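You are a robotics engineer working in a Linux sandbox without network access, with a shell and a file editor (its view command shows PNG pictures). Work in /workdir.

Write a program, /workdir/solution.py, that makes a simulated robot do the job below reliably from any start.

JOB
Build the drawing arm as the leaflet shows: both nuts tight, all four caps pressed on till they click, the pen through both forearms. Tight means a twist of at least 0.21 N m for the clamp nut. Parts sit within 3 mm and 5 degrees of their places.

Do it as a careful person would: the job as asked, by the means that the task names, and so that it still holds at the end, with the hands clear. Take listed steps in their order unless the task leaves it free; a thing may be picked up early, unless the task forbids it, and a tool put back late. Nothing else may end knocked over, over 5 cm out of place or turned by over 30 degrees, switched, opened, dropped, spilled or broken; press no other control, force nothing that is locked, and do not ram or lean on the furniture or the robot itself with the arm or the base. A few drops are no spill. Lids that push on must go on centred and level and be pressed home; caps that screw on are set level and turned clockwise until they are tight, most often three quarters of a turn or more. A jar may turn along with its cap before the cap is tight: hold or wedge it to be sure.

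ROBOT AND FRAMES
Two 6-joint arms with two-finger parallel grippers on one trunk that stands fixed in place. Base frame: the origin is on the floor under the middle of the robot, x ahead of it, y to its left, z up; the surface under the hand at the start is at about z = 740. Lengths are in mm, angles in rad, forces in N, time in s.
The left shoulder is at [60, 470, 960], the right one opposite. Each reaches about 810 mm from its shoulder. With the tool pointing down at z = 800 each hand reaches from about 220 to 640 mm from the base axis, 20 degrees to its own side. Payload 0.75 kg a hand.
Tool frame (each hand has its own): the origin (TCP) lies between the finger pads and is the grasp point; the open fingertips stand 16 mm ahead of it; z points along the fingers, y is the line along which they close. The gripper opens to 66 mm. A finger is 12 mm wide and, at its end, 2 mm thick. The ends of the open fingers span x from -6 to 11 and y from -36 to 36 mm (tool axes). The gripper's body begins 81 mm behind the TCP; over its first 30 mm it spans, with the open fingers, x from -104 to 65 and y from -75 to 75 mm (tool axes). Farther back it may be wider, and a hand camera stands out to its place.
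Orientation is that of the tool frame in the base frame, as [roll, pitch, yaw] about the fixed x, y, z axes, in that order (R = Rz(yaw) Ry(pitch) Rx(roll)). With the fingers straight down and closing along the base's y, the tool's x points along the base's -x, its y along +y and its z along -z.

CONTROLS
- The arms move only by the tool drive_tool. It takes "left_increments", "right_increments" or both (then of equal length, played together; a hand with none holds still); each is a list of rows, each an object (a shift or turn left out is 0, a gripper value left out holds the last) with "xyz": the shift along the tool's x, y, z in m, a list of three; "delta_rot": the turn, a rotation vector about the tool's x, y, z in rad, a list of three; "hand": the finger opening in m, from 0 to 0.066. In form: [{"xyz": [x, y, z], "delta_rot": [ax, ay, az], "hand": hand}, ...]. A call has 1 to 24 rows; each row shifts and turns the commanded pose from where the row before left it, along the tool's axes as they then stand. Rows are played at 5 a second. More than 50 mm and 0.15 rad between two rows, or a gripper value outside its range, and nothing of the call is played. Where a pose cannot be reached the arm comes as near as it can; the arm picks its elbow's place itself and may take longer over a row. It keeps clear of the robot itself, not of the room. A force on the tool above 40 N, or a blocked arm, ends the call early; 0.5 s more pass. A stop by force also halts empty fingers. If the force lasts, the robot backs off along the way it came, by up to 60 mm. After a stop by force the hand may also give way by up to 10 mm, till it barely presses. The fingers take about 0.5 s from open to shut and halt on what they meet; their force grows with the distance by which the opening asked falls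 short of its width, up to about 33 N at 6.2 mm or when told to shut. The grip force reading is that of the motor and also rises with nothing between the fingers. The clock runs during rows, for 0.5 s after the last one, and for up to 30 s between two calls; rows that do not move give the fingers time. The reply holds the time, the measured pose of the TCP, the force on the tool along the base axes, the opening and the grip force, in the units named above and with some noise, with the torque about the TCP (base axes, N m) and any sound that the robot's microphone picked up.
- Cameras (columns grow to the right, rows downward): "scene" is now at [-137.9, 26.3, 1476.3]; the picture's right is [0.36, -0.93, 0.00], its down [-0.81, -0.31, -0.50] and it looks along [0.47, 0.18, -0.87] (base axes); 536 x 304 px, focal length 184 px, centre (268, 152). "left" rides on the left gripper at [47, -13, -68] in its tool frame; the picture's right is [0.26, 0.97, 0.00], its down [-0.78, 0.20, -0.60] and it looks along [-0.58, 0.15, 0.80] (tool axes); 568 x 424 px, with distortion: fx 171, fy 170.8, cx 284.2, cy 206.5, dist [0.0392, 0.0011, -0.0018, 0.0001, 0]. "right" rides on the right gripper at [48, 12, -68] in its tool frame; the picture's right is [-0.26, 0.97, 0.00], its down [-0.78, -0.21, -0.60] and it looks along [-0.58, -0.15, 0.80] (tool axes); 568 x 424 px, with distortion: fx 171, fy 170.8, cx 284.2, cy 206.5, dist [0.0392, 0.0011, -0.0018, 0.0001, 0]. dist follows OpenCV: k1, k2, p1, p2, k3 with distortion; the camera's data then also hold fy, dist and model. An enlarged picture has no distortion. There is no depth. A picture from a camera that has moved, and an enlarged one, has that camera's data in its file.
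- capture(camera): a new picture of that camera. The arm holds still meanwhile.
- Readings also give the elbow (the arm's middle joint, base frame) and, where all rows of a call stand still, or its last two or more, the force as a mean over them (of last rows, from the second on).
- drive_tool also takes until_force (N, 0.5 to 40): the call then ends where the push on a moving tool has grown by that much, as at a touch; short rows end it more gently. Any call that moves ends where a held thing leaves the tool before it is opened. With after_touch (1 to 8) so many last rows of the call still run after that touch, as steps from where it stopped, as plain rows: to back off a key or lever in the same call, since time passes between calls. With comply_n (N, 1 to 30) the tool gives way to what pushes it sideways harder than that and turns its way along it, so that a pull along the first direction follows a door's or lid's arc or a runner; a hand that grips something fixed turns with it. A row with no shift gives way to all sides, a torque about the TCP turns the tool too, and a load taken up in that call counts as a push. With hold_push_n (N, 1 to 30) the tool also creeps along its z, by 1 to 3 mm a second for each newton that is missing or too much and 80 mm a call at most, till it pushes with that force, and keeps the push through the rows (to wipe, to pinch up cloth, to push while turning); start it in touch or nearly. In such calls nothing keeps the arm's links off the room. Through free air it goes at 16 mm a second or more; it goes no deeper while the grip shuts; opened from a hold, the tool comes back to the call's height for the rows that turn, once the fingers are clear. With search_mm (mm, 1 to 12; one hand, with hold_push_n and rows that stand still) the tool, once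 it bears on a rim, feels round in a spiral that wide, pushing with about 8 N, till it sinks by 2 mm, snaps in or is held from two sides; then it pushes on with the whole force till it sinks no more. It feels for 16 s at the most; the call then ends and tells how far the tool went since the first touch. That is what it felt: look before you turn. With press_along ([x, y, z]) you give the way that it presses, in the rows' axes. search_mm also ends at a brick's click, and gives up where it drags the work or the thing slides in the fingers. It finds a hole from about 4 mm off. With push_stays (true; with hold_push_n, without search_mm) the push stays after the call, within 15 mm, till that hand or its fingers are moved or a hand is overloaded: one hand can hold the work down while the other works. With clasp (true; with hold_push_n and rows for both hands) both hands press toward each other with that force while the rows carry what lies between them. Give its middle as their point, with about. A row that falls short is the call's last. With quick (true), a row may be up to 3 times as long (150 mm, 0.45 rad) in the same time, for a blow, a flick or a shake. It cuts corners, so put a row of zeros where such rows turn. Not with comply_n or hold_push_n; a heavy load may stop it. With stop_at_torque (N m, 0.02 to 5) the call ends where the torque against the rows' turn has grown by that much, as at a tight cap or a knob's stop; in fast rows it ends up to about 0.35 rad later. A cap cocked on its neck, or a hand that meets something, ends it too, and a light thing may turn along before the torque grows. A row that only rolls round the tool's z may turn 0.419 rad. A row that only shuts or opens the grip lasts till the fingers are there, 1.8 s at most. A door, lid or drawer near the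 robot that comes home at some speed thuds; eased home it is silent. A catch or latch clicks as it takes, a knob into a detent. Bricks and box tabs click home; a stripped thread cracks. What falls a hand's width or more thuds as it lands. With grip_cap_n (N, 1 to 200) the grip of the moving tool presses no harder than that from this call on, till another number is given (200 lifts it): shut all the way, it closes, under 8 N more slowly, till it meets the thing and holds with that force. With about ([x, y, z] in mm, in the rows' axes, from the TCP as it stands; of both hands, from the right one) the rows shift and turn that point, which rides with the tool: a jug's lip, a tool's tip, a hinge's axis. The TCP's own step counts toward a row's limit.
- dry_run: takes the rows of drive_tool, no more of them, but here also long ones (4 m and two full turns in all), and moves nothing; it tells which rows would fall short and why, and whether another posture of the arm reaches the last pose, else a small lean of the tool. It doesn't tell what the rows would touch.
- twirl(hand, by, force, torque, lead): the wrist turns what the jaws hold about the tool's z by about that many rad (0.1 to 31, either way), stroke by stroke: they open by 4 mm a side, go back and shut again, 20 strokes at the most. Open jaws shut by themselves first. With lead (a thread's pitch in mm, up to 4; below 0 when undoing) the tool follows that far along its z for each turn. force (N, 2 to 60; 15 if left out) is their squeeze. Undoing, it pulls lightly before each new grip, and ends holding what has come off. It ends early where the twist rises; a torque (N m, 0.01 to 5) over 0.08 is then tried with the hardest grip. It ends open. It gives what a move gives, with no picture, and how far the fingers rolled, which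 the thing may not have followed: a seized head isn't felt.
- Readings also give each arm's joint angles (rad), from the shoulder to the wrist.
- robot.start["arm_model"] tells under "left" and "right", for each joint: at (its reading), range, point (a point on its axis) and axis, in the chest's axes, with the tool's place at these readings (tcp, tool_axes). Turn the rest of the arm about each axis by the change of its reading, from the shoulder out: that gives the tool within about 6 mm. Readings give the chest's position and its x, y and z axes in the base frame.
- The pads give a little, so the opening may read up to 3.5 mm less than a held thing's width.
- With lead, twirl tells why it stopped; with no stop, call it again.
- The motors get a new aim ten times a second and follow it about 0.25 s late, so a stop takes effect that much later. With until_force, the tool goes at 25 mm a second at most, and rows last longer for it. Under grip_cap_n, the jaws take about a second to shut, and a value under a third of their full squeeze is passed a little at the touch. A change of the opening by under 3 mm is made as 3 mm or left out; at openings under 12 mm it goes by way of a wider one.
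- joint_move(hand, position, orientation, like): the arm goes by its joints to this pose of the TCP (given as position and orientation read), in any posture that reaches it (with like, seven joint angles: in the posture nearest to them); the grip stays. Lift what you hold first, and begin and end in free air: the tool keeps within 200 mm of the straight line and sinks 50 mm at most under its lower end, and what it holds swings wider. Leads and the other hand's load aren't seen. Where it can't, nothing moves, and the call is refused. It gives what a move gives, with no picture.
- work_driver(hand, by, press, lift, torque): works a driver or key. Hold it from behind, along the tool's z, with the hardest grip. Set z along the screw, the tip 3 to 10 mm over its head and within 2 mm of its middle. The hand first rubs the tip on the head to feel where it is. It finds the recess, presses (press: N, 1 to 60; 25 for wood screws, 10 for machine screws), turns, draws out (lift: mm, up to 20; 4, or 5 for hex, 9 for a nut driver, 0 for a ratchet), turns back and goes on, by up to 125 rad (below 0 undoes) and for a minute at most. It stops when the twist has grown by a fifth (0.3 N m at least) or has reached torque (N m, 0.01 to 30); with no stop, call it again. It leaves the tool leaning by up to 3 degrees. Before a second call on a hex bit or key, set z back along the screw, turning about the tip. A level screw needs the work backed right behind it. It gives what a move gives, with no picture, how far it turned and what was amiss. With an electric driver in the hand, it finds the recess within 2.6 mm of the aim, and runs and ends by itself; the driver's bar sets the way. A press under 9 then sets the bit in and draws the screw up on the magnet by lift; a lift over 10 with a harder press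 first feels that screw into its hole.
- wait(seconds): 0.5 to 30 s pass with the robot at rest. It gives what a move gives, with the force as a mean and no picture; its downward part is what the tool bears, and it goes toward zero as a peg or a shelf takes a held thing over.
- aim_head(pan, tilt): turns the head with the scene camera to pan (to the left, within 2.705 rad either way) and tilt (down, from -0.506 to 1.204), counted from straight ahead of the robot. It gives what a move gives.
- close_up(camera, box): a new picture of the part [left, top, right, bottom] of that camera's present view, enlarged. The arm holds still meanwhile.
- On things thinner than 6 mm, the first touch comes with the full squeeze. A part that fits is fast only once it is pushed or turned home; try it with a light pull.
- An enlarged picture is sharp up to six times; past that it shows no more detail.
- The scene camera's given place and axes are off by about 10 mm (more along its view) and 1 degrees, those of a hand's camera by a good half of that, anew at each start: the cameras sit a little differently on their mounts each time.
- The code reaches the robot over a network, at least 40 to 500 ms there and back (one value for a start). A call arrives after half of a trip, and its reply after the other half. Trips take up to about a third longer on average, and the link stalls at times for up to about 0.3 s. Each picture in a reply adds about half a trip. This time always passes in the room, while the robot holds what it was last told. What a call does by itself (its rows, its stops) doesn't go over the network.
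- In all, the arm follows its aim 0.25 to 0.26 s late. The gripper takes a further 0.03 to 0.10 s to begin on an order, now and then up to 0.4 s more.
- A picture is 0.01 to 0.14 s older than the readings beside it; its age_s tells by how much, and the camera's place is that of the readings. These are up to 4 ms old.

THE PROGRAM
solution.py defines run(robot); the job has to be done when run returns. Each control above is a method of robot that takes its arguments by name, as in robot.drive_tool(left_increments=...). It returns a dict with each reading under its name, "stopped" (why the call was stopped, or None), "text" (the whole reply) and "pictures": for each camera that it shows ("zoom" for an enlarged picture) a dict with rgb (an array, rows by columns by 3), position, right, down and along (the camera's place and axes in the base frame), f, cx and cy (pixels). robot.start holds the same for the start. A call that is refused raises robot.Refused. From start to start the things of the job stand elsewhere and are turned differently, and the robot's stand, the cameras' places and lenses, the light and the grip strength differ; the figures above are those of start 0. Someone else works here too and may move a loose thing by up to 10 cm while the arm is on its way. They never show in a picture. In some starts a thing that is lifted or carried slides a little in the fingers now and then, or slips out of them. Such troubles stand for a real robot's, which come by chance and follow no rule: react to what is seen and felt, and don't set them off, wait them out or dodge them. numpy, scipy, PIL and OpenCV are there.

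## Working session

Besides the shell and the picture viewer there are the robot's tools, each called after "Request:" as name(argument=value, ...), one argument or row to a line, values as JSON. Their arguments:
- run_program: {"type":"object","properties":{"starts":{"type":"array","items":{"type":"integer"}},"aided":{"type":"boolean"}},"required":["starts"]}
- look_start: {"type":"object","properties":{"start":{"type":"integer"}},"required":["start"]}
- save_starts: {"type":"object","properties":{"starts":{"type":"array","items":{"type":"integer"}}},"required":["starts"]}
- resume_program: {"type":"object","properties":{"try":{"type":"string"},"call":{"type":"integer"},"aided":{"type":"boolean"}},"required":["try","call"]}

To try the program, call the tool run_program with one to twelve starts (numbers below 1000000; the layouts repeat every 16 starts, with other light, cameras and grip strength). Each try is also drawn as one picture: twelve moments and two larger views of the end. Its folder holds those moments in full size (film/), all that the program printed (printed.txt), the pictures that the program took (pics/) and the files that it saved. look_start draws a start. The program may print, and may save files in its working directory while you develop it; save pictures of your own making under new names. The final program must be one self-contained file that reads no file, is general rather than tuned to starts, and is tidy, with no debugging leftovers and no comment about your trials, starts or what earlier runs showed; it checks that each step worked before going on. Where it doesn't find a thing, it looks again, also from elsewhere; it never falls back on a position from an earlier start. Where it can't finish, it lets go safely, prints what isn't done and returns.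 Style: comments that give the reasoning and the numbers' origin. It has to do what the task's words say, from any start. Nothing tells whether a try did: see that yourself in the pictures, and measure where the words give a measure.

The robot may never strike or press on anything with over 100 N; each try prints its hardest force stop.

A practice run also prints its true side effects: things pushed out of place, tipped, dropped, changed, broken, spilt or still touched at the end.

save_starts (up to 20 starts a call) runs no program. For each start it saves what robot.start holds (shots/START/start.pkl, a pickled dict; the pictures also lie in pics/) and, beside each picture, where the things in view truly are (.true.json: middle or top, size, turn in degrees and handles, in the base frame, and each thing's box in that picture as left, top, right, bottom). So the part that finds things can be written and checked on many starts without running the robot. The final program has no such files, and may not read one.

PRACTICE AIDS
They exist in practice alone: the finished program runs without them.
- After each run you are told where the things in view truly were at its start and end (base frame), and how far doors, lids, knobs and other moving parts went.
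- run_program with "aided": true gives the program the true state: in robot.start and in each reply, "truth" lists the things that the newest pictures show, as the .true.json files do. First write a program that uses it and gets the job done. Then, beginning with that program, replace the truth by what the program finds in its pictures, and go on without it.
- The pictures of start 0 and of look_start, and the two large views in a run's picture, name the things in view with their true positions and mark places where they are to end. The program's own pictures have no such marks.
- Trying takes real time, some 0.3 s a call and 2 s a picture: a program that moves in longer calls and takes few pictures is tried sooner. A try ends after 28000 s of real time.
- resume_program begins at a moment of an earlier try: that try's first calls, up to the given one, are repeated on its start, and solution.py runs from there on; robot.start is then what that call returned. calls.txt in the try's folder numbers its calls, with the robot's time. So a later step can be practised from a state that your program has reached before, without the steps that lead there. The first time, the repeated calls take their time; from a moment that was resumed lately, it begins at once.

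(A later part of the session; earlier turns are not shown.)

```bash
cd /workdir && cat src/d_arm.py src/e_calibrate.py src/f_world.py
```

```text
# ----------------------------------------------------------------------------------------------
# The arms.
# ----------------------------------------------------------------------------------------------

DOWN = frame(axes=np.diag([-1.0, 1.0, -1.0]))  # fingers down, closing along y, camera on the robot's side
STRETCH = 585.0  # most from shoulder to wrist; fully stretched (606) friction reads as a 40 N load
TURNING = [0, 1, 3, 4, 5, 6]  # the third of the seven listed joints is a dummy


class Trouble(Exception):
    """A step did not work out."""


class Chain:
    """An arm's six joints (waist, shoulder, elbow, roll, pitch, twist), from the robot's arm model."""

    def __init__(self, model, chest):
        self.home = np.array(model['at'])[TURNING]
        self.range = np.array(model['range'])[TURNING]
        self.points = at(chest, np.array(model['point'])[TURNING])
        self.axes = unit(np.array(model['axis'])[TURNING] @ chest[:3, :3].T)
        self.tool = chest @ frame(model['tcp'], Rotation.from_matrix(np.array(model['tool_axes']).T).as_matrix())
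        self.shoulder, elbow, wrist = self.points[[1, 2, 4]]
        self.upper, self.lower = elbow - self.shoulder, wrist - elbow
        self.wrist_in_tool = at(inv(self.tool), wrist)

    def forward(self, angles):
        """The tool's pose, and how its place and turn (base axes) change with each joint."""
        pose, points, axes = np.eye(4), [], []
        for point, axis, angle in zip(self.points, self.axes, angles - self.home):
            points.append(at(pose, point))
            axes.append(pose[:3, :3] @ axis)
            spin = turn(axis * angle)[:3, :3]
            pose = pose @ frame(point - spin @ point, spin)
        pose = pose @ self.tool
        return pose, np.hstack([np.cross(axes, pose[:3, 3] - points), axes]).T

    def stretch(self, pose):
        return norm(at(pose, self.wrist_in_tool) - self.shoulder)

    def inverse(self, pose):
        """The joint angles for a pose. The model's axes meet only nearly; a second pass takes out what that leaves."""
        angles = self.rough_inverse(pose)
        return angles + wrap(angles - self.rough_inverse(self.forward(angles)[0]))

    def rough_inverse(self, pose):
        """Closed form, with the elbow up and the wrist bent the way it is at the start."""
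        axes, change = self.axes, np.zeros(6)
        way = at(pose, self.wrist_in_tool) - self.shoulder
        change[0] = angle_about(axes[0], self.upper + self.lower, way)
        spin = turn(axes[0] * change[0])[:3, :3]
        a, b = norm(self.upper), norm(self.lower)
        bend = angle_about(axes[2], self.upper, self.lower)
        change[2] = math.copysign(math.acos(np.clip((way @ way - a * a - b * b) / (2 * a * b), -1, 1)), bend) - bend
        elbow = turn(axes[2] * change[2])[:3, :3]
        change[1] = angle_about(axes[1], self.upper + elbow @ self.lower, way @ spin)
        rest = (spin @ turn(axes[1] * change[1])[:3, :3] @ elbow).T @ pose[:3, :3]
        change[3] = angle_about(axes[3], self.tool[:3, 2], rest[:, 2])
        rest = turn(-axes[3] * change[3])[:3, :3] @ rest
        change[4] = angle_about(axes[4], self.tool[:3, 2], rest[:, 2])
        rest = turn(-axes[4] * change[4])[:3, :3] @ rest
        change[5] = angle_about(axes[5], self.tool[:3, 0], rest[:, 0])
        return wrap(self.home + change)


class Link:
    """The robot, and its newest reply."""

    def __init__(self, robot):
        self.robot, self.reply = robot, robot.start

    def call(self, name, **arguments):
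        reply = getattr(self.robot, name)(**arguments)
        self.reply = {**self.reply, **reply}
        return reply


class Arm:
    """One arm, steered in true poses: it allows for its readings' errors and for its joints' friction."""

    # Joint stiffness (N mm / rad), from how far each joint lags its aim when the tool presses.
    STIFFNESS = np.array([80, 260, 240, 25, 100, 15]) * 1e3

    def __init__(self, link, side):
        self.link, self.side, self.sign = link, side, 1 if side == 'left' else -1
        start = link.robot.start
        self.chain = Chain(start['arm_model'][side], frame(start['chest position'], np.array(start['chest axes']).T))
        self.lens = start['pictures'][side]
        self.given_mount = inv(self.read()) @ camera_pose(self.lens)
        # What the calibration finds: where the arm's foot and camera sit, and each joint's zero.
        self.foot, self.mount, self.zero = np.eye(4), self.given_mount, np.zeros(6)
        # Friction: where each joint comes to rest, less its aim, after turning up and after turning down.
        self.lag = np.array([[-3, -1, -5, -2, -3, -3], [3, 34, 5, 2, 3, 3]]) * 1e-3
        self.aim = self.read()
        self.gain = 1.0  # for the camera's colours
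        self.load = None  # (part, its pose in the tool's frame) while the hand holds something

    def read(self):
        reply = self.link.reply
        return frame(reply[self.side + '_position'], Rotation.from_euler('xyz', reply[self.side + '_orientation']).as_matrix())

    @property
    def angles(self):
        return self.chain.inverse(self.read())

    @property
    def opening(self):
        return self.link.reply[self.side + '_opening']

    @property
    def pose(self):
        return self.pose_at(self.angles)

    def pose_at(self, angles):
        return self.foot @ self.chain.forward(angles + self.zero)[0]

    def angles_for(self, pose):
        return self.chain.inverse(inv(self.foot) @ pose) - self.zero

    def strain(self, pose):
        """How near a pose is to the arm's limits: 0 at ease, 1 at a limit, more beyond."""
        stretch = (self.chain.stretch(pose) - STRETCH) / 60 + 1
        if stretch > 1:
            return stretch
        angles = self.chain.rough_inverse(pose)
        room = np.minimum(angles - self.chain.range[:, 0], self.chain.range[:, 1] - angles).min()
        # A straight wrist, or a forearm rolled far over, makes small moves of the tool large ones of the joints.
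        return max(0.0, stretch, 1.25 - room / 0.4, 2 - angles[4] / 0.35, abs(angles[3]) / 0.6 - 1.5)

    def play(self, aims, opening=None, **options):
        """Sends aims (as read) to the robot, one a row, with more rows between them where they lie far apart."""
        rows, last = [], self.aim
        for aim in aims:
            way = gap(last, aim)
            count = int(max(norm(way[:3]) / 48, norm(way[3:]) / 0.145)) + 1
            for pose in [moved(last, way * (k + 1) / count) for k in range(count)]:
                step = twist(inv(last) @ pose)
                rows.append({'xyz': (step[:3] / 1000).tolist(), 'delta_rot': step[3:].tolist()})
                last = pose
        if opening is not None:
            rows[0]['hand'] = float(np.clip(opening, 0, 66)) / 1000
        for first in range(0, len(rows), 24):
            reply = self.link.call('drive_tool', **{self.side + '_increments': rows[first:first + 24]}, **options)
            if reply['stopped']:
                self.aim = self.read()
                raise Trouble(f'the {self.side} arm was stopped: {reply["stopped"]}')
        self.aim = last

    def follow(self, path, rest=1, learn=False, **options):
        """Runs through joint angles, aiming each joint past its goal by as much as its friction holds it back."""
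        aims, last, sense = [], self.angles, np.zeros(6)
        for angles in path:
            sense = np.where(np.abs(angles - last) > 4e-4, np.sign(angles - last), sense)
            last = np.where(np.abs(angles - last) > 4e-4, angles, last)
            # The shoulder's friction grows with the weight's lever; its lag is kept for a lever of 500 mm.
            scale = np.array([1, np.clip(abs(self.chain.forward(angles)[1][2, 1]) / 500, 0.6, 1.15), 1, 1, 1, 1])
            aims.append(self.chain.forward(angles - scale * (self.lag.mean(0) + sense * (self.lag[0] - self.lag[1]) / 2))[0])
        self.play(aims + aims[-1:] * rest, **options)
        if learn:
            miss = np.clip((self.angles - path[-1]) / scale, -0.01, 0.01)
            self.lag += 0.6 * miss * [sense > 0, sense < 0]

    def nudge(self, changes, rest=0, **options):
        """Changes the joints' present aims, which keeps whatever allowance for friction they already hold."""
        aim = self.chain.inverse(self.aim)
        aims = [self.chain.forward(aim + change)[0] for change in changes]
        self.play(aims + aims[-1:] * rest, **options)

    def sink(self, start, depth, step=2.0, **options):
        """Goes on straight down after settling at start."""
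        first = self.angles_for(start)
        self.nudge([angles - first for angles in self.line(start, shift(z=-depth) @ start, step)], **options)

    def winding(self, force, point):
        """How far the joints' aims must lead for a point of the tool to push down with a force."""
        pose, jacobian = self.chain.forward(self.angles)
        return jacobian.T @ np.r_[-force * Z, cross(pose[:3, :3] @ point, -force * Z)] / self.STIFFNESS

    def line(self, a, b, step):
        way = gap(a, b)
        count = int(max(norm(way[:3]), norm(way[3:]) * 250) / step) + 1
        return [self.angles_for(moved(a, way * (k + 1) / count)) for k in range(count)]

    def glide(self, pose, step=12.0, **options):
        """A straight move, at so many mm a row."""
        self.follow(self.line(self.pose, pose, step), **options)

    def drop_in(self, pose, rise=6.0):
        """Comes down onto a pose so that every joint arrives turning the way that a further descent turns it."""
        angles = self.angles_for(pose)
        back = self.angles_for(shift(z=rise) @ pose) - angles
        back = np.where(back < -2e-3, -1, 1) * np.maximum(np.abs(back), [0.005, 0.008, 0.008, 0.008, 0.008, 0.008])
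        self.follow([angles + share * back for share in (1.3, 1.3, 1, 0.6, 0.25, 0)], learn=True)

    def settle(self, pose, tolerance, point=PAD, tries=7):
        """Drops in until a point of the tool is that near its goal sideways; the arm's scatter is about 0.5 mm."""
        for count in range(tries):
            self.drop_in(pose)
            miss = at(pose, point) - at(self.pose, point)
            if max(norm(miss[:2]), abs(miss[2]) / 3, 35 * norm(gap(self.pose, pose)[3:])) < tolerance * (1 + 0.12 * count):
                break
        return miss

    def grip(self, opening, **options):
        """Moves the fingers alone."""
        self.play([self.aim] * 3, opening, **options)

    def arc(self, first, last):
        """A way by the joints, at a brisk pace."""
        count = int((np.abs(last - first) / [0.07, 0.07, 0.09, 0.14, 0.14, 0.14]).max()) + 1
        return [first + (last - first) * (k + 1) / count for k in range(count)]

    def swing_to(self, angles, **options):
        self.follow(self.arc(self.angles, angles), **options)

    def raised(self, pose, height):
        """A pose taken up to a height, and drawn in toward the shoulder as far as that needs."""
        pose = shift(z=max(height - pose[2, 3], 0)) @ pose
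        inward = unit((self.chain.shoulder - at(pose, self.chain.wrist_in_tool)) * [1, 1, 0])
        while self.chain.stretch(pose) > STRETCH + 3:
            pose = frame(2 * inward) @ pose
        return pose

    def sync(self, angles):
        """Goes to joint angles by an absolute order, after which the robot's aim is known exactly."""
        self.aim = self.chain.forward(angles)[0]
        self.link.call('joint_move', hand=self.side, position=self.aim[:3, 3].tolist(),
                       orientation=Rotation.from_matrix(self.aim[:3, :3]).as_euler('xyz').tolist(),
                       like=np.insert(angles, 2, 0).tolist())

    def look(self, points, margin=0.0):
        """An enlarged picture from the hand's camera that takes in these points, with its true pose."""
        box = zoom_box(self.lens, at(inv(self.pose @ self.mount), points), margin)
        view = View(self.link.call('close_up', camera=self.side, box=box)['pictures']['zoom'], self.gain)
        view.angles = self.chain.inverse(view.pose @ inv(self.given_mount))
        tool = self.pose_at(view.angles)
        view.pose, view.tool = tool @ self.mount, tool
        view.blockers = [(fingers_shape(round(self.opening)), tool, 0.8)]
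        return view


def zoom_box(lens, points, margin):
    """The part of a camera's picture that holds these points (camera frame) with a margin (mm) round them."""
    size = np.array(lens['rgb'].shape[1::-1])
    depth = np.maximum(points[:, 2:], 20)
    ray = points[:, :2] / depth
    pixel = ray * (1 + lens.get('dist', [0])[0] * (ray ** 2).sum(1, keepdims=True)) * lens['f'] + [lens['cx'], lens['cy']]
    low = (pixel - margin * lens['f'] / depth).min(0).clip(0, size)
    high = (pixel + margin * lens['f'] / depth).max(0).clip(0, size)
    half = size * np.clip(((high - low) / size).max(), 1 / 6, 1) / 2  # past six times a picture gains nothing
    middle = np.clip((low + high) / 2, half, size - half)
    return [int(v) for v in np.r_[middle - half, middle + half]]
# ----------------------------------------------------------------------------------------------
# Calibration. The readings are some degrees off, but nearly all of that is a fixed error in each
# joint's zero, in the arm's foot and in the camera's mount. The base serves as the target.
# ----------------------------------------------------------------------------------------------

def sight_base(view, guess, doubt):
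    """The base's pose in one picture, whose camera may be off by doubt (1: some 30 mm and 4 degrees)."""
    shape, eye = BASE, view.pose[:3, 3]
    tries = []
    for roll, scale in itertools.product((0, -0.05, 0.05), repeat=2):
        pose = view.pose @ turn(Z * roll * doubt) @ inv(view.pose) @ guess
        tries.append(slide(view, shape, frame((pose[:3, 3] - eye) * scale * doubt) @ pose, 50 * doubt, level=False))
    pose = max(tries, key=lambda found: found[0])[1]
    return fit([(view, shape, np.eye(4), ())], pose, (30, 30, 30, 0.1, 0.1, 0.1), (16, 12, 8, 4, 3))


def calibration_poses(arm, base, count):
    """Views of the base from high enough to be safe, as unlike one another in the joints as can be."""
    random, found = np.random.default_rng(0), []
    for _ in range(6000):
        place = base[:3, 3] + random.uniform([-260, -150, 150], [60, 330, 240]) * [1, arm.sign, 1]
        lean = turn(Z * random.uniform(-np.pi, np.pi))[:3, 0] * random.uniform(0, 0.75)
        pose = frame(place) @ turn(lean) @ turn(Z * random.uniform(-np.pi, np.pi)) @ DOWN
        x, y, z = at(inv(pose @ arm.mount) @ base, [30, 0, 10])
        # The upper part of a hand's picture is free of fingers.
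        if abs(x) < 0.6 * z and -0.75 * z < y < -0.15 * z and z < 400 and place[0] > 250 and arm.strain(pose) < 0.9:
            found.append(arm.angles_for(pose))
    found = np.array(found)
    spread = found / found.std(0)
    chosen = [0]
    while len(chosen) < count:
        chosen.append(int(np.linalg.norm(spread[:, None] - spread[chosen], axis=2).min(1).argmax()))
    return sorted(found[chosen], key=lambda angles: angles[5])


def solve_calibration(arms, sightings, guess):
    """Fits the arms' errors and the base's place to (arm, joint angles, base as seen by the camera, information)."""
    # The errors to be expected, from the robot's description: foot, camera mount, joint zeros.
    usual = np.r_[3, 3, 3, 0.01, 0.01, 0.005, 6, 6, 8, 0.01, 0.01, 0.01, [0.03] * 6]
    floor = np.diag(np.square([0.2, 0.2, 0.2, 0.001, 0.001, 0.001]))  # what this error model leaves unexplained
    weights = [np.linalg.cholesky(inv(inv(information) + floor)).T for *_, information in sightings]

    def apply(x):
        for arm, errors in zip(arms, x[3:].reshape(len(arms), -1) * usual):
            arm.foot = frame(arm.chain.shoulder) @ untwist(errors[:6]) @ frame(-arm.chain.shoulder)
            arm.mount, arm.zero = arm.given_mount @ untwist(errors[6:12]), errors[12:]
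        return flat(guess[0, 3] + 30 * x[0], guess[1, 3] + 30 * x[1], MAT, yaw_of(guess) + 0.1 * x[2])

    def misses(x):
        back = inv(apply(x))
        return np.concatenate([x] + [weight @ twist(back @ arm.pose_at(angles) @ arm.mount @ seen)
                                     for (arm, angles, seen, _), weight in zip(sightings, weights)])

    start = least_squares(misses, np.zeros(3 + 18 * len(arms)), max_nfev=8).x
    result = least_squares(misses, start, loss='soft_l1', f_scale=2.0, max_nfev=15)
    return apply(result.x), np.linalg.norm(result.fun[len(start):].reshape(-1, 6), axis=1)
# ----------------------------------------------------------------------------------------------
# The world: where everything is believed to be, and how parts are found in pictures.
# ----------------------------------------------------------------------------------------------

class Part:
    def __init__(self, kind, pose):
        self.kind, self.shape, self.pose = kind, kind.shape, pose
        self.seated = False

    @property
    def middle(self):
        return at(self.pose, self.kind.middle)


class World:
    def __init__(self, base):
        self.base, self.mat = base, base
        self.parts, self.stands = [], []
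        self.refuted = []  # (kind, place) where a closer look found no such part

    def loose(self):
        return [part for part in self.parts if not part.seated]

    def move_base(self, pose):
        for part in self.parts:
            if part.seated:
                part.pose = pose @ inv(self.base) @ part.pose
        self.base = pose

    def level(self, points, margin=0.0):
        """The height of the table, the mat or the base's plate under each point."""
        x, y, _ = at(inv(self.mat), points).T
        (x0, y0, _), (x1, y1, _) = MAT_SHAPE.corners.min(0) - margin, MAT_SHAPE.corners.max(0) + margin
        on_plate = (np.abs(at(inv(self.base), points)[..., :2]) < np.array([117.5, 100]) + margin).all(-1)
        return np.where(on_plate, MAT + 10, np.where((x > x0) & (x < x1) & (y > y0) & (y < y1), MAT, TABLE))

    def in_bounds(self, point):
        """Whether a point is on the table and before the leaflet, whose drawings have the parts' colours."""
        x, y, _ = at(inv(self.mat), point)
        return -265 < x < 188 and -640 < y < 560

    def solids(self, *without):
        return ([(BASE, self.base)] + self.stands
                + [(part.shape, part.pose) for part in self.parts if part not in without])

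    def blockers(self, point, *without):
        """What may hide things near a point."""
        return [(shape, pose, -0.3) for shape, pose in self.solids(*without)
                if np.linalg.norm(at(pose, shape.corners)[:, :2] - point[:2], axis=1).min() < 120]


def mat_gain(view, base):
    """What brings this camera's colours to the standard ones, from the mat on both sides of the base."""
    pixel = view.project(at(base, [(x, k * y, 0) for x in range(-150, 151, 15) for y in (112, 125) for k in (1, -1)]))
    pixel = pixel[view.inside(pixel)]
    return MAT_COLOUR / view.sample(pixel[None])[0]


def likeness(view, kind, pose, blockers):
    """How well a pose explains a picture, up to 1: edges where they should be, and the paint inside them only."""
    _, pixel, normal, outline = edge_samples(view, kind.shape, pose, blockers)
    if outline.sum() < 10:
        return 0.0
    scale = view.f / at(inv(view.pose) @ pose, kind.middle)[2]
    place, strength = edge_candidates(view, pixel, normal, 4)
    edges = ((strength > 0.05) & (np.abs(place) < max(1.0, 0.3 * scale))).any(1).mean()
    mask = view.painted(*kind.paints).astype(np.float32)
    inner, outer = (view.sample((pixel + k * max(2.0, scale) * normal)[None, outline], mask).mean() for k in (-1, 1))
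    score = 0.6 * edges + 0.25 * inner + 0.15 * (1 - outer)
    for paint, points in kind.marks:
        points, eye = np.array(points, float), view.pose[:3, 3]
        shown = ~kind.shape.hides(points, at(inv(pose), eye), -6) & view.inside(view.project(at(pose, points)))
        for other, other_pose, margin in [*view.blockers, *blockers]:
            shown &= ~other.hides(at(inv(other_pose) @ pose, points), at(inv(other_pose), eye), margin)
        if shown.any():
            share = view.sample(view.project(at(pose, points[None, shown])), view.painted(paint).astype(np.float32)).mean()
            score -= max(0.2 - share, 0)
    return float(score)


def refine(views, kind, pose, blockers, lift=1.0, lean=0.01, reaches=(8, 4, 3)):
    """Fits a part that rests; lift (mm) and lean (rad) are the doubts of its height and its tilt."""
    pivot = frame(at(pose, kind.middle))
    offset = inv(pivot) @ pose
    pivot, _, _ = fit([(view, kind.shape, offset, blockers) for view in views], pivot, (8, 8, lift, lean, lean, 0.2), reaches)
    return pivot @ offset


def patches(view, world, kind):
    """The patches of a kind's paint that could be one of its parts by their size: (pixel, point of the part there)."""
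    found = []
    for paint, points in kind.marks or [(kind.paints[0], [kind.middle])]:
        point, masks = np.mean(points, 0), [view.painted(paint)]
        middle = view.on_level(view.size / 2, MAT)
        scale = view.f / np.clip(at(inv(view.pose), middle)[2], 100, 900)  # px a mm, roughly
        if paint in (WHITE, GREY):
            # The table is nearly white too: keep what is brighter than its surroundings.
            value = view.hsv[..., 2]
            masks.append(masks[0] & (value > 1.08 * cv2.blur(value, (int(2.6 * kind.radius * scale),) * 2)))
        least = 15 if len(kind.marks) > 1 else 3 * kind.radius  # mm2
        for mask in masks:
            mask = cv2.morphologyEx(mask, cv2.MORPH_OPEN, np.ones((max(3, int(1.5 * scale) | 1),) * 2))
            _, _, stats, pixels = cv2.connectedComponentsWithStats(mask)
            for (_, _, width, height, area), pixel in zip(stats[1:], pixels[1:]):
                if (area > least * scale ** 2 and max(width, height) < 3.2 * kind.radius * scale
                        and world.in_bounds(view.on_level(pixel, MAT + max(point[2], 5)))
                        and all(norm(pixel - other) > 4 * scale for other, _ in found)):
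                    found.append((pixel, point))
    return found


def guesses(view, world, kind, pixel, point, first):
    """Every way that a part may lie with that point behind a pixel. At first the long parts are on their stands."""
    poses = []
    for rest in kind.rests[:1] if first and kind.stand else kind.rests:
        upright = abs(rest[2, 2]) > 0.99
        height = at(kind.lying(rest, 0, 0, 0, 0), point)[2]
        levels = {float(world.level(view.on_level(pixel, level + height))) for level in (TABLE, MAT, MAT + 10)}
        if kind.stand and rest is UPRIGHT:
            on_stand = MAT + kind.stand[0] + kind.shape.corners[:, 2].min()
            levels = {on_stand} if first else levels | {on_stand}
        for level, yaw in itertools.product(levels, np.arange(0, 2 * np.pi / (kind.fold if upright else 1), np.pi / 12)):
            pose = kind.lying(rest, 0, 0, level, yaw)
            poses.append(frame(view.on_level(pixel, level + height) - at(pose, point)) @ pose)
    # A part that lies over the mat's edge leans down toward the table.
    spot, compass = view.on_level(pixel, MAT + 10), np.array([X, Y, -X, -Y]) @ world.mat[:3, :3].T
    slope = np.minimum(world.level(spot + kind.radius * compass), MAT) @ compass
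    if norm(slope) > 1 and not (first and kind.stand):
        lean = turn(0.28 * cross(unit(slope), Z))
        poses += [frame(at(pose, point)) @ lean @ frame(-at(pose, point)) @ pose for pose in poses]
    return poses


def recognise(view, world, kind, poses, without=(), lift=1.0):
    """The best of some guesses at a part's pose, fitted to a picture: (likeness, pose)."""
    blockers = world.blockers(at(poses[0], kind.middle), *without)
    slid = sorted((slide(view, kind.shape, pose, 5 + 0.3 * kind.radius, blockers) for pose in poses), key=lambda s: -s[0])
    found, tried = [], []
    for _, pose in slid:
        # The best two guesses for each way of lying are worth a fit.
        if sum(norm(pose[2, :3] - other) < 0.1 for other in tried) < 2:
            tried.append(pose[2, :3])
            pose = refine([view], kind, pose, blockers, lift)
            found.append((likeness(view, kind, pose, blockers), pose))
    score, pose = max(found, key=lambda f: f[0])
    if 0.5 < score < 0.8 or score > 0.5 and np.ptp(world.level(at(pose, kind.shape.corners), 4)) > 0:
        # Over an edge, or on something else, it may lean by any angle.
        pose = refine([view], kind, pose, blockers, max(lift, 3), 0.2, (12, 8, 4, 3))
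        found.append((likeness(view, kind, pose, blockers) - 0.02, pose))
    return max(found, key=lambda f: f[0])


def find_parts(view, world, first):
    """The loose parts in a picture of the whole mat, as many of each kind as are still to be built in."""
    taken, parts = [part for part in world.parts if part.seated], []

    def claimed(pixel):
        return any(cv2.pointPolygonTest(cv2.convexHull(view.project(at(part.pose, part.shape.corners)).astype(np.float32)),
                                        tuple(pixel), True) > -2 for part in taken + parts)

    # The kinds with a plain paint of their own come first, so that their patches need not be tried for the others.
    for kind in (UPPER_ARM, FOOTED, PLAIN, ELBOW_CAP, SHAFT_CAP, PEN, NUT, SLATE, BAR, SERVO, RING):
        wanted = kind.count - sum(part.kind is kind for part in taken)
        found = [recognise(view, world, kind, guesses(view, world, kind, pixel, point, first), world.loose())
                 for pixel, point in patches(view, world, kind) if wanted and not claimed(pixel)]
        for score, pose in sorted(found, key=lambda f: -f[0]):
            part = Part(kind, pose)
            part.score = score
            if (wanted and score > (0.7 if kind in (NUT, SHAFT_CAP) else 0.55) and not claimed(view.project(part.middle))
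                    and all(other is not kind or norm(place - part.middle) > 8 for other, place in world.refuted)):
                parts.append(part)
                wanted -= 1
    return parts
```

```bash
cd /workdir && cat src/g_plan.py src/h_work.py
```

```text
# ----------------------------------------------------------------------------------------------
# Planning. The hand comes straight down on everything, so a map of heights tells where it fits.
# ----------------------------------------------------------------------------------------------

MOST_LEAN = rad(53)  # of the hand from the vertical


class Terrain:
    """The height of what stands on the table, in cells of 1 mm."""

    CORNER = np.array([100.0, -800.0])

    def __init__(self, world, *without):
        self.heights, self.grown = np.full((1500, 760), TABLE, np.float32), {}
        pieces = [at(pose, piece) for shape, pose in [(MAT_SHAPE, world.mat)] + world.solids(*without)
                  for piece in shape.pieces]
        pieces.append(at(world.mat, LEAFLET))
        for piece in sorted(pieces, key=lambda piece: piece[:, 2].max()):
            outline = cv2.convexHull(np.round((piece[:, :2] - self.CORNER) * 8).astype(np.int32))
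            cv2.fillConvexPoly(self.heights, outline, float(piece[:, 2].max()), shift=3)

    def under(self, points, margin):
        """The greatest height within a margin of each point."""
        if margin not in self.grown:
            self.grown[margin] = cv2.dilate(self.heights, cv2.getStructuringElement(cv2.MORPH_ELLIPSE, (2 * margin + 1,) * 2))
        u, v = np.clip(np.round(points[:, :2] - self.CORNER).astype(int), 0, [759, 1499]).T
        return self.grown[margin][v, u]

    def room(self, points, margin):
        return float((points[:, 2] - self.under(points, margin)).min())

    def opening_for(self, tool, width):
        """The widest useful opening with which the hand fits round something here, or None."""
        if self.room(at(tool, PALM.edges[:, :3]), 7) > 4 and self.room(at(tool, finger_points(round(width))), 1) > 0.9:
            for spare in (16, 11, 7):
                opening = min(round(width + spare), 66)
                if self.room(at(tool, finger_points(opening)), 2) > 0.9:
                    return opening
        return None


@functools.lru_cache(None)
def finger_points(opening):
    return fingers_shape(opening).edges[:, :3]


Grasp = collections.namedtuple('Grasp', 'tool middle width cost')  # tool and middle in the part's frame
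Stance = collections.namedtuple('Stance', 'cost tool opening pose')  # the hand's pose, and the part's with it
Move = collections.namedtuple('Move', 'cost arm grasp take put final', defaults=[True])  # final: to the part's seat


@functools.lru_cache(None)
def grasps_of(kind):
    """Every way to hold a part: at each of its grips, from all round the line of closing, more or less deep."""
    found, points = [], kind.shape.edges[:, :3]
    for (middle, line, width, cost), angle, back in itertools.product(kind.grips, np.arange(72) * np.pi / 36, (0, 1.6, 3.2)):
        approach = turn(line * angle)[:3, :3] @ -Z
        for closing in (line, -line):
            axes = np.array([cross(closing, approach), closing, approach]).T
            tool = frame(middle - axes @ (PAD + [0, 0, back]), axes)
            local = at(inv(tool), points)
            if not fingers_shape(round(width + 1.4)).holds(local, 0) and not PALM.holds(local, 4):
                found.append(Grasp(tool, np.array(middle, float), width, cost + 0.12 * back))
    return found


def stance_cost(arm, tool):
    """How awkward a pose of the hand is, or infinity where it is out of reach."""
    lean = math.acos(min(-tool[2, 2], 1))
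    if lean > MOST_LEAN or abs(tool[2, 1]) > 0.3:
        return np.inf
    strain = arm.strain(tool)
    # The camera measures best across its line of sight, so that line should be steep.
    slant = math.acos(-unit(tool[:3, :3] @ (PAD - arm.mount[:3, 3]))[2])
    return 0.7 * strain ** 2 + 0.7 * lean ** 2 + max(slant - 0.5, 0) ** 2 + 2 * abs(tool[2, 1]) if strain < 1 else np.inf


def options(arm, grasp, poses):
    costs = ((stance_cost(arm, pose @ grasp.tool), pose) for pose in poses)
    return sorted((option for option in costs if option[0] < np.inf), key=lambda option: option[0])


def best_stance(terrain, grasp, choices):
    """The cheapest of the options at which the hand fits; room to open wide is worth something."""
    best = None
    for cost, pose in choices:
        if best and cost >= best.cost:
            break
        opening = terrain.opening_for(pose @ grasp.tool, grasp.width)
        if opening:
            cost += 0.04 * (min(grasp.width + 16, 66) - opening)
            if not best or cost < best.cost:
                best = Stance(cost, pose @ grasp.tool, opening, pose)
    return best


def plan_move(arms, terrain, kind, starts, goals):
    """The cheapest way for one hand to carry a part from one of these poses to one of those, or None."""
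    starts, goals = ([pose @ alike for pose in poses for alike in kind.alike] for poses in (starts, goals))
    ups = [np.unique(np.round([pose[2, :3] for pose in poses], 2), axis=0) for poses in (starts, goals)]
    candidates = []
    for grasp in grasps_of(kind):
        if all((-up @ grasp.tool[:3, 2]).max() > math.cos(MOST_LEAN) for up in ups):
            for arm in arms:
                takes = options(arm, grasp, starts)
                puts = takes and options(arm, grasp, goals)
                if puts:
                    candidates.append((grasp.cost + takes[0][0] + puts[0][0], arm, grasp, takes, puts))
    best = None
    for least, arm, grasp, takes, puts in sorted(candidates, key=lambda candidate: candidate[0]):
        if best and least >= best.cost:
            break
        take = best_stance(terrain, grasp, takes)
        put = take and best_stance(terrain, grasp, puts)
        if put and (not best or grasp.cost + take.cost + put.cost < best.cost):
            best = Move(grasp.cost + take.cost + put.cost, arm, grasp, take, put)
    return best


def plan_carry(arms, terrain, part, goals):
    """A move for a part as it lies. At the arm's full reach a long part is taken askew; it rolls square in the grip."""
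    move = plan_move(arms, terrain, part.kind, [part.pose], goals)
    if move is None and part.kind.fold < 24:
        axis = frame([0, 0, part.kind.grips[0][0][2]])
        rolled = [part.pose @ axis @ turn(X * roll) @ inv(axis) for roll in (-0.22, -0.16, -0.1, 0.1, 0.16, 0.22)]
        move = plan_move(arms, terrain, part.kind, rolled, goals)
    return move


def free_spots(arms, world, terrain, part, keep_out):
    """A few level places with room for a part and the fingers, the handiest for both arms first."""
    grid = np.array([(x, y, 0.0) for x in range(250, 600, 15) for y in range(-400, 401, 15)])
    grid[:, 2] = world.level(grid)
    reach = int(part.kind.radius) + 16
    rim = [world.level(grid + reach * turn(Z * k * np.pi / 4)[:3, 0]) == grid[:, 2] for k in range(8)]
    grid = grid[np.all(rim, 0) & (grid[:, 2] >= MAT) & (terrain.under(grid, reach) < grid[:, 2] + 5) & ~keep_out(grid, reach)]
    far = np.max([np.linalg.norm(grid - arm.chain.shoulder, axis=1) for arm in arms], 0)
    spots = []
    for spot in grid[np.argsort(far + 0.3 * np.linalg.norm(grid - part.middle, axis=1))]:
        if all(norm(spot - other) > 70 for other in spots):
            spots.append(spot)
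    return spots[:6]


def plan_stopover(arms, world, part, seats, keep_out=lambda points, margin: np.zeros(len(points), bool)):
    """A move that puts a part down more upright, or where a hand can take it on to its seat: (cost of both, move)."""
    kind, terrain, best = part.kind, Terrain(world, part), (np.inf, None)
    spots = free_spots(arms, world, terrain, part, keep_out)
    # One grip turns a part by a quarter turn at most, so one that is upside down goes onto its side first.
    for rest in [UPRIGHT] if tilt_of(part.pose) < 2.2 else [rest for rest in kind.rests if abs(rest[2, 2]) < 0.1]:
        for count, spot in enumerate(spots):
            if count >= 2 and best[1]:
                break
            yaws = np.arange(0, 2 * np.pi / (kind.fold if rest is UPRIGHT else 1), np.pi / 6)
            for pose in [kind.lying(rest, *spot, yaw) for yaw in yaws]:
                onward = plan_move(arms, terrain, kind, [pose], seats) if rest is UPRIGHT and seats else None
                cost = onward.cost if onward else 6.0
                move = plan_carry(arms, terrain, part, [pose]) if cost < best[0] else None
                if move and cost + move.cost < best[0]:
                    best = cost + move.cost, move
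    return best
# ----------------------------------------------------------------------------------------------
# Handling: looking, picking up, putting down.
# ----------------------------------------------------------------------------------------------

class Bench:
    """Both arms and the cameras, with what they know of the table."""

    def __init__(self, robot):
        self.link = Link(robot)
        self.arms = [Arm(self.link, 'left'), Arm(self.link, 'right')]
        self.world = self.lens = self.eye = self.gain = None
        self.busy = None  # the arm that is not parked

    # ------------------------------------------------------------------------------ getting ready

    def park_angles(self, arm):
        return arm.angles_for(shift(280, arm.sign * 500, 1030) @ DOWN)  # out of the scene camera's way

    def set_up(self):
        for arm in self.arms:
            arm.sync(self.park_angles(arm))
        base = self.find_base()
        sightings = []
        for arm in self.arms:
            gains = []
            for angles in calibration_poses(arm, base, 10):
                arm.swing_to(angles, rest=2)
                view = arm.look(at(base, BASE.corners), 20)
                seen, share, information = sight_base(view, base, 1)
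                if share > 0.6:
                    sightings.append((arm, view.angles, inv(view.pose) @ seen, information))
                    gains.append(mat_gain(view, seen))
            if len(gains) < 6:
                raise Trouble(f'the {arm.side} hand does not see the base')
            arm.gain = np.median(np.vstack(gains), 0)
            arm.swing_to(self.park_angles(arm))
        self.world = World(solve_calibration(self.arms, sightings, base)[0])
        self.survey(first=True)

    def scene_close_up(self, box):
        return self.link.call('close_up', camera='scene', box=box)['pictures']['zoom']

    def find_base(self):
        """The base's rough pose: the teal patch of its size."""
        for pan in (-0.1, 0.35, -0.55):
            self.link.call('aim_head', pan=pan, tilt=0.87)
            self.lens = self.link.call('capture', camera='scene')['pictures']['scene']
            wide = View(self.lens, self.lens['rgb'].mean() / self.lens['rgb'].mean((0, 1)))
            for outline in cv2.findContours(wide.painted(TEAL), cv2.RETR_EXTERNAL, cv2.CHAIN_APPROX_NONE)[0]:
                (x, y), sides, angle = cv2.minAreaRect(wide.on_level(outline[:, 0], MAT + 10)[:, :2].astype(np.float32))
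                if abs(max(sides) - 235) < 45 and abs(min(sides) - 200) < 40:
                    view = View(self.scene_close_up(zoom_box(self.lens, at(inv(wide.pose), [[x, y, MAT]]), 150)))
                    seen, share, _ = sight_base(view, flat(x, y, MAT, wrap(rad(angle), np.pi / 2)), 0.5)
                    if share > 0.6:
                        return flat(*view.on_level(view.project(seen[:3, 3]), MAT), yaw_of(seen))
        raise Trouble('the base is not to be seen')

    def survey(self, first=False):
        """Finds the base and the loose parts in a mosaic of enlarged pictures from the head's camera."""
        self.park()
        world, wide = self.world, View(self.lens)
        field = [(x, y, 0) for x in (-270, 190) for y in (-620, 500)] + [(130, -370, 120)]
        pixel = wide.project(at(world.mat, field))
        low, high, tile = pixel.min(0).clip(0, wide.size), pixel.max(0).clip(0, wide.size), wide.size // 5
        steps = [np.linspace(a, b - t, int(np.ceil((b - a) / (t - 3)))).astype(int) for a, b, t in zip(low, high, tile)]
        view = View(stitch([self.scene_close_up(np.r_[corner, corner + tile].tolist()) for corner in itertools.product(*steps)]))
        if first:
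            # The base and the mat, whose place the hands have measured, tell where this camera truly is.
            seen = sight_base(view, world.base, 0.5)[0]
            seen = fit([(view, shape, np.eye(4), ()) for shape in (BASE, MAT_SHAPE)], seen, (10, 10, 10, 0.02, 0.02, 0.02),
                       (12, 8, 4, 3))[0]
            self.gain, self.eye = np.median(mat_gain(view, seen), 0), world.base @ inv(seen) @ view.pose
        view.pose, view.gain = self.eye, self.gain
        if not first:
            pose = slide(view, BASE, world.base, 70)[1]
            pose = fit([(view, BASE, np.eye(4), ())], pose, (20, 20, 0.1, 1e-4, 1e-4, 0.2), (16, 12, 8, 4, 3))[0]
            world.move_base(flat(*pose[:2, 3], MAT, yaw_of(pose)))
        world.parts = [part for part in world.parts if part.seated] + find_parts(view, world, first)
        if first:
            world.stands = [(part.kind.stand[1], flat(*part.pose[:3, 3], yaw_of(part.pose)))
                            for part in world.parts if part.kind.stand]

    # ------------------------------------------------------------------------------ getting about

    def park(self):
        if self.busy:
            self.travel(self.busy, self.busy.pose_at(self.park_angles(self.busy)))
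            self.busy = None

    def outline(self, arm):
        """Points on the hand and on what it holds, in the tool's frame."""
        points = [PALM.edges[:, :3], finger_points(round(arm.opening))[::3]]
        return np.vstack(points + ([at(arm.load[1], arm.load[0].shape.edges[::4, :3])] if arm.load else []))

    def travel(self, arm, goal, **options):
        """Up, across and down again, no higher than needed, so that what slips does not fall far."""
        if self.busy is not arm:
            self.park()
            self.busy = arm
        terrain, points, start = Terrain(self.world, *(arm.load or [])[:1]), self.outline(arm), arm.pose
        for height in np.arange(min(start[2, 3], goal[2, 3]), 1040, 15):
            a, b = arm.raised(start, height), arm.raised(goal, height)
            across = arm.arc(arm.angles_for(a), arm.angles_for(b))
            stops = np.array([arm.angles_for(a)] + across)
            checks = np.vstack([stops] + [stops[:-1] + share * np.diff(stops, axis=0) for share in (1 / 3, 2 / 3)])
            if all(terrain.room(at(arm.pose_at(angles), points), 10) > 10 for angles in checks):
                break
        up, down = arm.line(start, a, 12), arm.line(b, goal, 12)
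        arm.follow(up + up[-1:] + across + across[-1:] + down, **options)

    def viewpoint(self, arm, tool, clear, points):
        """A pose near a tool pose, at least so many mm over it, from which the hand's camera sees these points."""
        terrain, outline, best = Terrain(self.world, *(arm.load or [])[:1]), self.outline(arm), (-np.inf, None)
        sideways = [np.zeros(3)] + [r * turn(Z * k * np.pi / 4)[:3, 0] for r in (18, 36) for k in range(8)]
        for rise, side in itertools.product((0, 15, 35, 60), sideways):
            pose = frame(side + (clear + rise) * Z) @ tool
            eye = at(inv(pose), (pose @ arm.mount)[:3, 3])
            local = at(inv(pose), points)
            seen = at(inv(arm.mount), local)
            shown = (np.abs(seen[:, :2]) < seen[:, 2:] * [1.2, 0.95]).all(1) & (seen[:, 2] > 45)
            shown &= ~fingers_shape(round(arm.opening)).hides(local, eye, 2.0)
            if arm.load:
                shown &= ~arm.load[0].shape.hides(at(inv(arm.load[1]), local), at(inv(arm.load[1]), eye), 2.0)
            score = shown.mean() - (rise + norm(side)) / 300 - 3 * max(arm.strain(pose) - 1, 0)
            if score > best[0] and terrain.room(at(pose, outline), 5) > 6:
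                best = score, pose
        return arm.raised(tool, tool[2, 3] + clear + 80) if best[1] is None else best[1]

    # ------------------------------------------------------------------------------ loose parts

    def inspect(self, arm, part, tool):
        """Looks at a loose part from near a tool pose and corrects its pose."""
        kind, world = part.kind, self.world
        points = at(part.pose, part.shape.edges[::7, :3])
        self.travel(arm, self.viewpoint(arm, tool, 35, points), rest=2)
        for margin in (12, 110):
            view = arm.look(points, margin)
            view.blockers = view.blockers if margin < 50 else [(fingers_shape(round(arm.opening)), view.tool, 2.0)]
            near = [guesses(view, world, kind, pixel, point, False) for pixel, point in patches(view, world, kind)]
            near = sorted((poses for poses in near if self.unclaimed(at(poses[0], kind.middle), part)),
                          key=lambda poses: norm(at(poses[0], kind.middle) - part.middle))
            score, pose = recognise(view, world, kind, [part.pose], [part])
            if score < 0.85 or kind in (SHAFT_CAP, ELBOW_CAP):
                score, pose = max([(score, pose)] + [recognise(view, world, kind, poses, [part]) for poses in near[:2]],
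                                  key=lambda found: found[0])
            note('inspect', view, [(part.shape, pose)], kind.name, score, gap(part.pose, pose))
            if score > 0.65:
                part.pose = pose
                return margin < 50
        world.refuted.append((kind, part.middle))
        raise Trouble(f'the {kind.name} is not where it was')

    def unclaimed(self, point, part):
        return all(norm(other.middle - point) > 0.8 * other.kind.radius for other in self.world.parts
                   if other is not part and other.kind.paints[0] == part.kind.paints[0])

    def pick(self, part, move):
        arm, grasp, tool = move.arm, move.grasp, move.take.tool
        above = max(at(part.pose, part.shape.corners)[:, 2].max() - at(tool, PAD)[2], 0)
        above = min(above, 12) + 9
        self.travel(arm, shift(z=above + 8) @ tool, opening=move.take.opening)
        miss = arm.settle(shift(z=above) @ tool, 0.9)
        arm.sink(shift(z=above) @ tool, above + miss[2] * -1, step=4, rest=1)
        before = arm.pose
        arm.grip(0)
        say('grip', arm.opening, 'miss', gap(tool, before), gap(before, arm.pose))
        if abs(arm.opening + 1 - grasp.width) > 3:
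            raise Trouble(f'the fingers missed the {part.kind.name}')
        # The pads centre the part and square it up; the rest stays as it was when they shut.
        held = inv(arm.pose) @ part.pose
        line = held[:3, :3] @ grasp.tool[:3, 1]
        middle = at(held, grasp.middle)
        held = frame(middle * [1, 0, 1]) @ swing(line, Y) @ frame(-middle) @ held
        arm.load = part, held
        self.lift(arm, 14)

    def lift(self, arm, height):
        pose = arm.pose
        arm.glide(arm.raised(pose, pose[2, 3] + height), step=5)

    def measure_load(self, arm, views, doubt=1.0):
        """Fits the held part's pose in the hand; between the pads it can only slide along them and turn about their line."""
        part, held = arm.load
        pad = frame(PAD)
        offset, spread = inv(pad) @ held, np.array([1.5 * doubt, 0.25, 1.5 * doubt, 0.012, 0.06 * doubt, 0.012])
        tool = views[0].tool
        sights = [(view, part.shape, offset, ()) for view in views]
        starts = [tool @ pad, slide(views[0], part.shape, tool @ held, 5 * doubt, level=False)[1] @ inv(offset)]
        pose = max((fit(sights, start, spread, (12, 8, 4, 3), tool @ pad) for start in starts), key=lambda found: found[1])[0]
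        score = likeness(views[0], part.kind, pose @ offset, ())
        note('load', views[0], [(part.shape, pose @ offset)], part.kind.name, score, twist(inv(tool @ pad) @ pose))
        arm.load = part, inv(tool) @ pose @ offset
        return score

    def release(self, arm, opening, height=25):
        part, held = arm.load
        part.pose, arm.load = arm.pose @ held, None
        arm.grip(opening)
        self.lift(arm, height)

    def put_down(self, move):
        """Sets the held part down on the table, the mat or the base."""
        arm = move.arm
        part = arm.load[0]
        self.measure_load(arm, [arm.look(at(arm.pose @ arm.load[1], part.shape.corners), 6)])
        tool = move.put.pose @ inv(arm.load[1])
        self.travel(arm, shift(z=12) @ tool)
        miss = arm.settle(shift(z=4) @ tool, 1.5)
        arm.sink(shift(z=4) @ tool, 4.5 - miss[2], rest=1)
        self.release(arm, move.put.opening)
```

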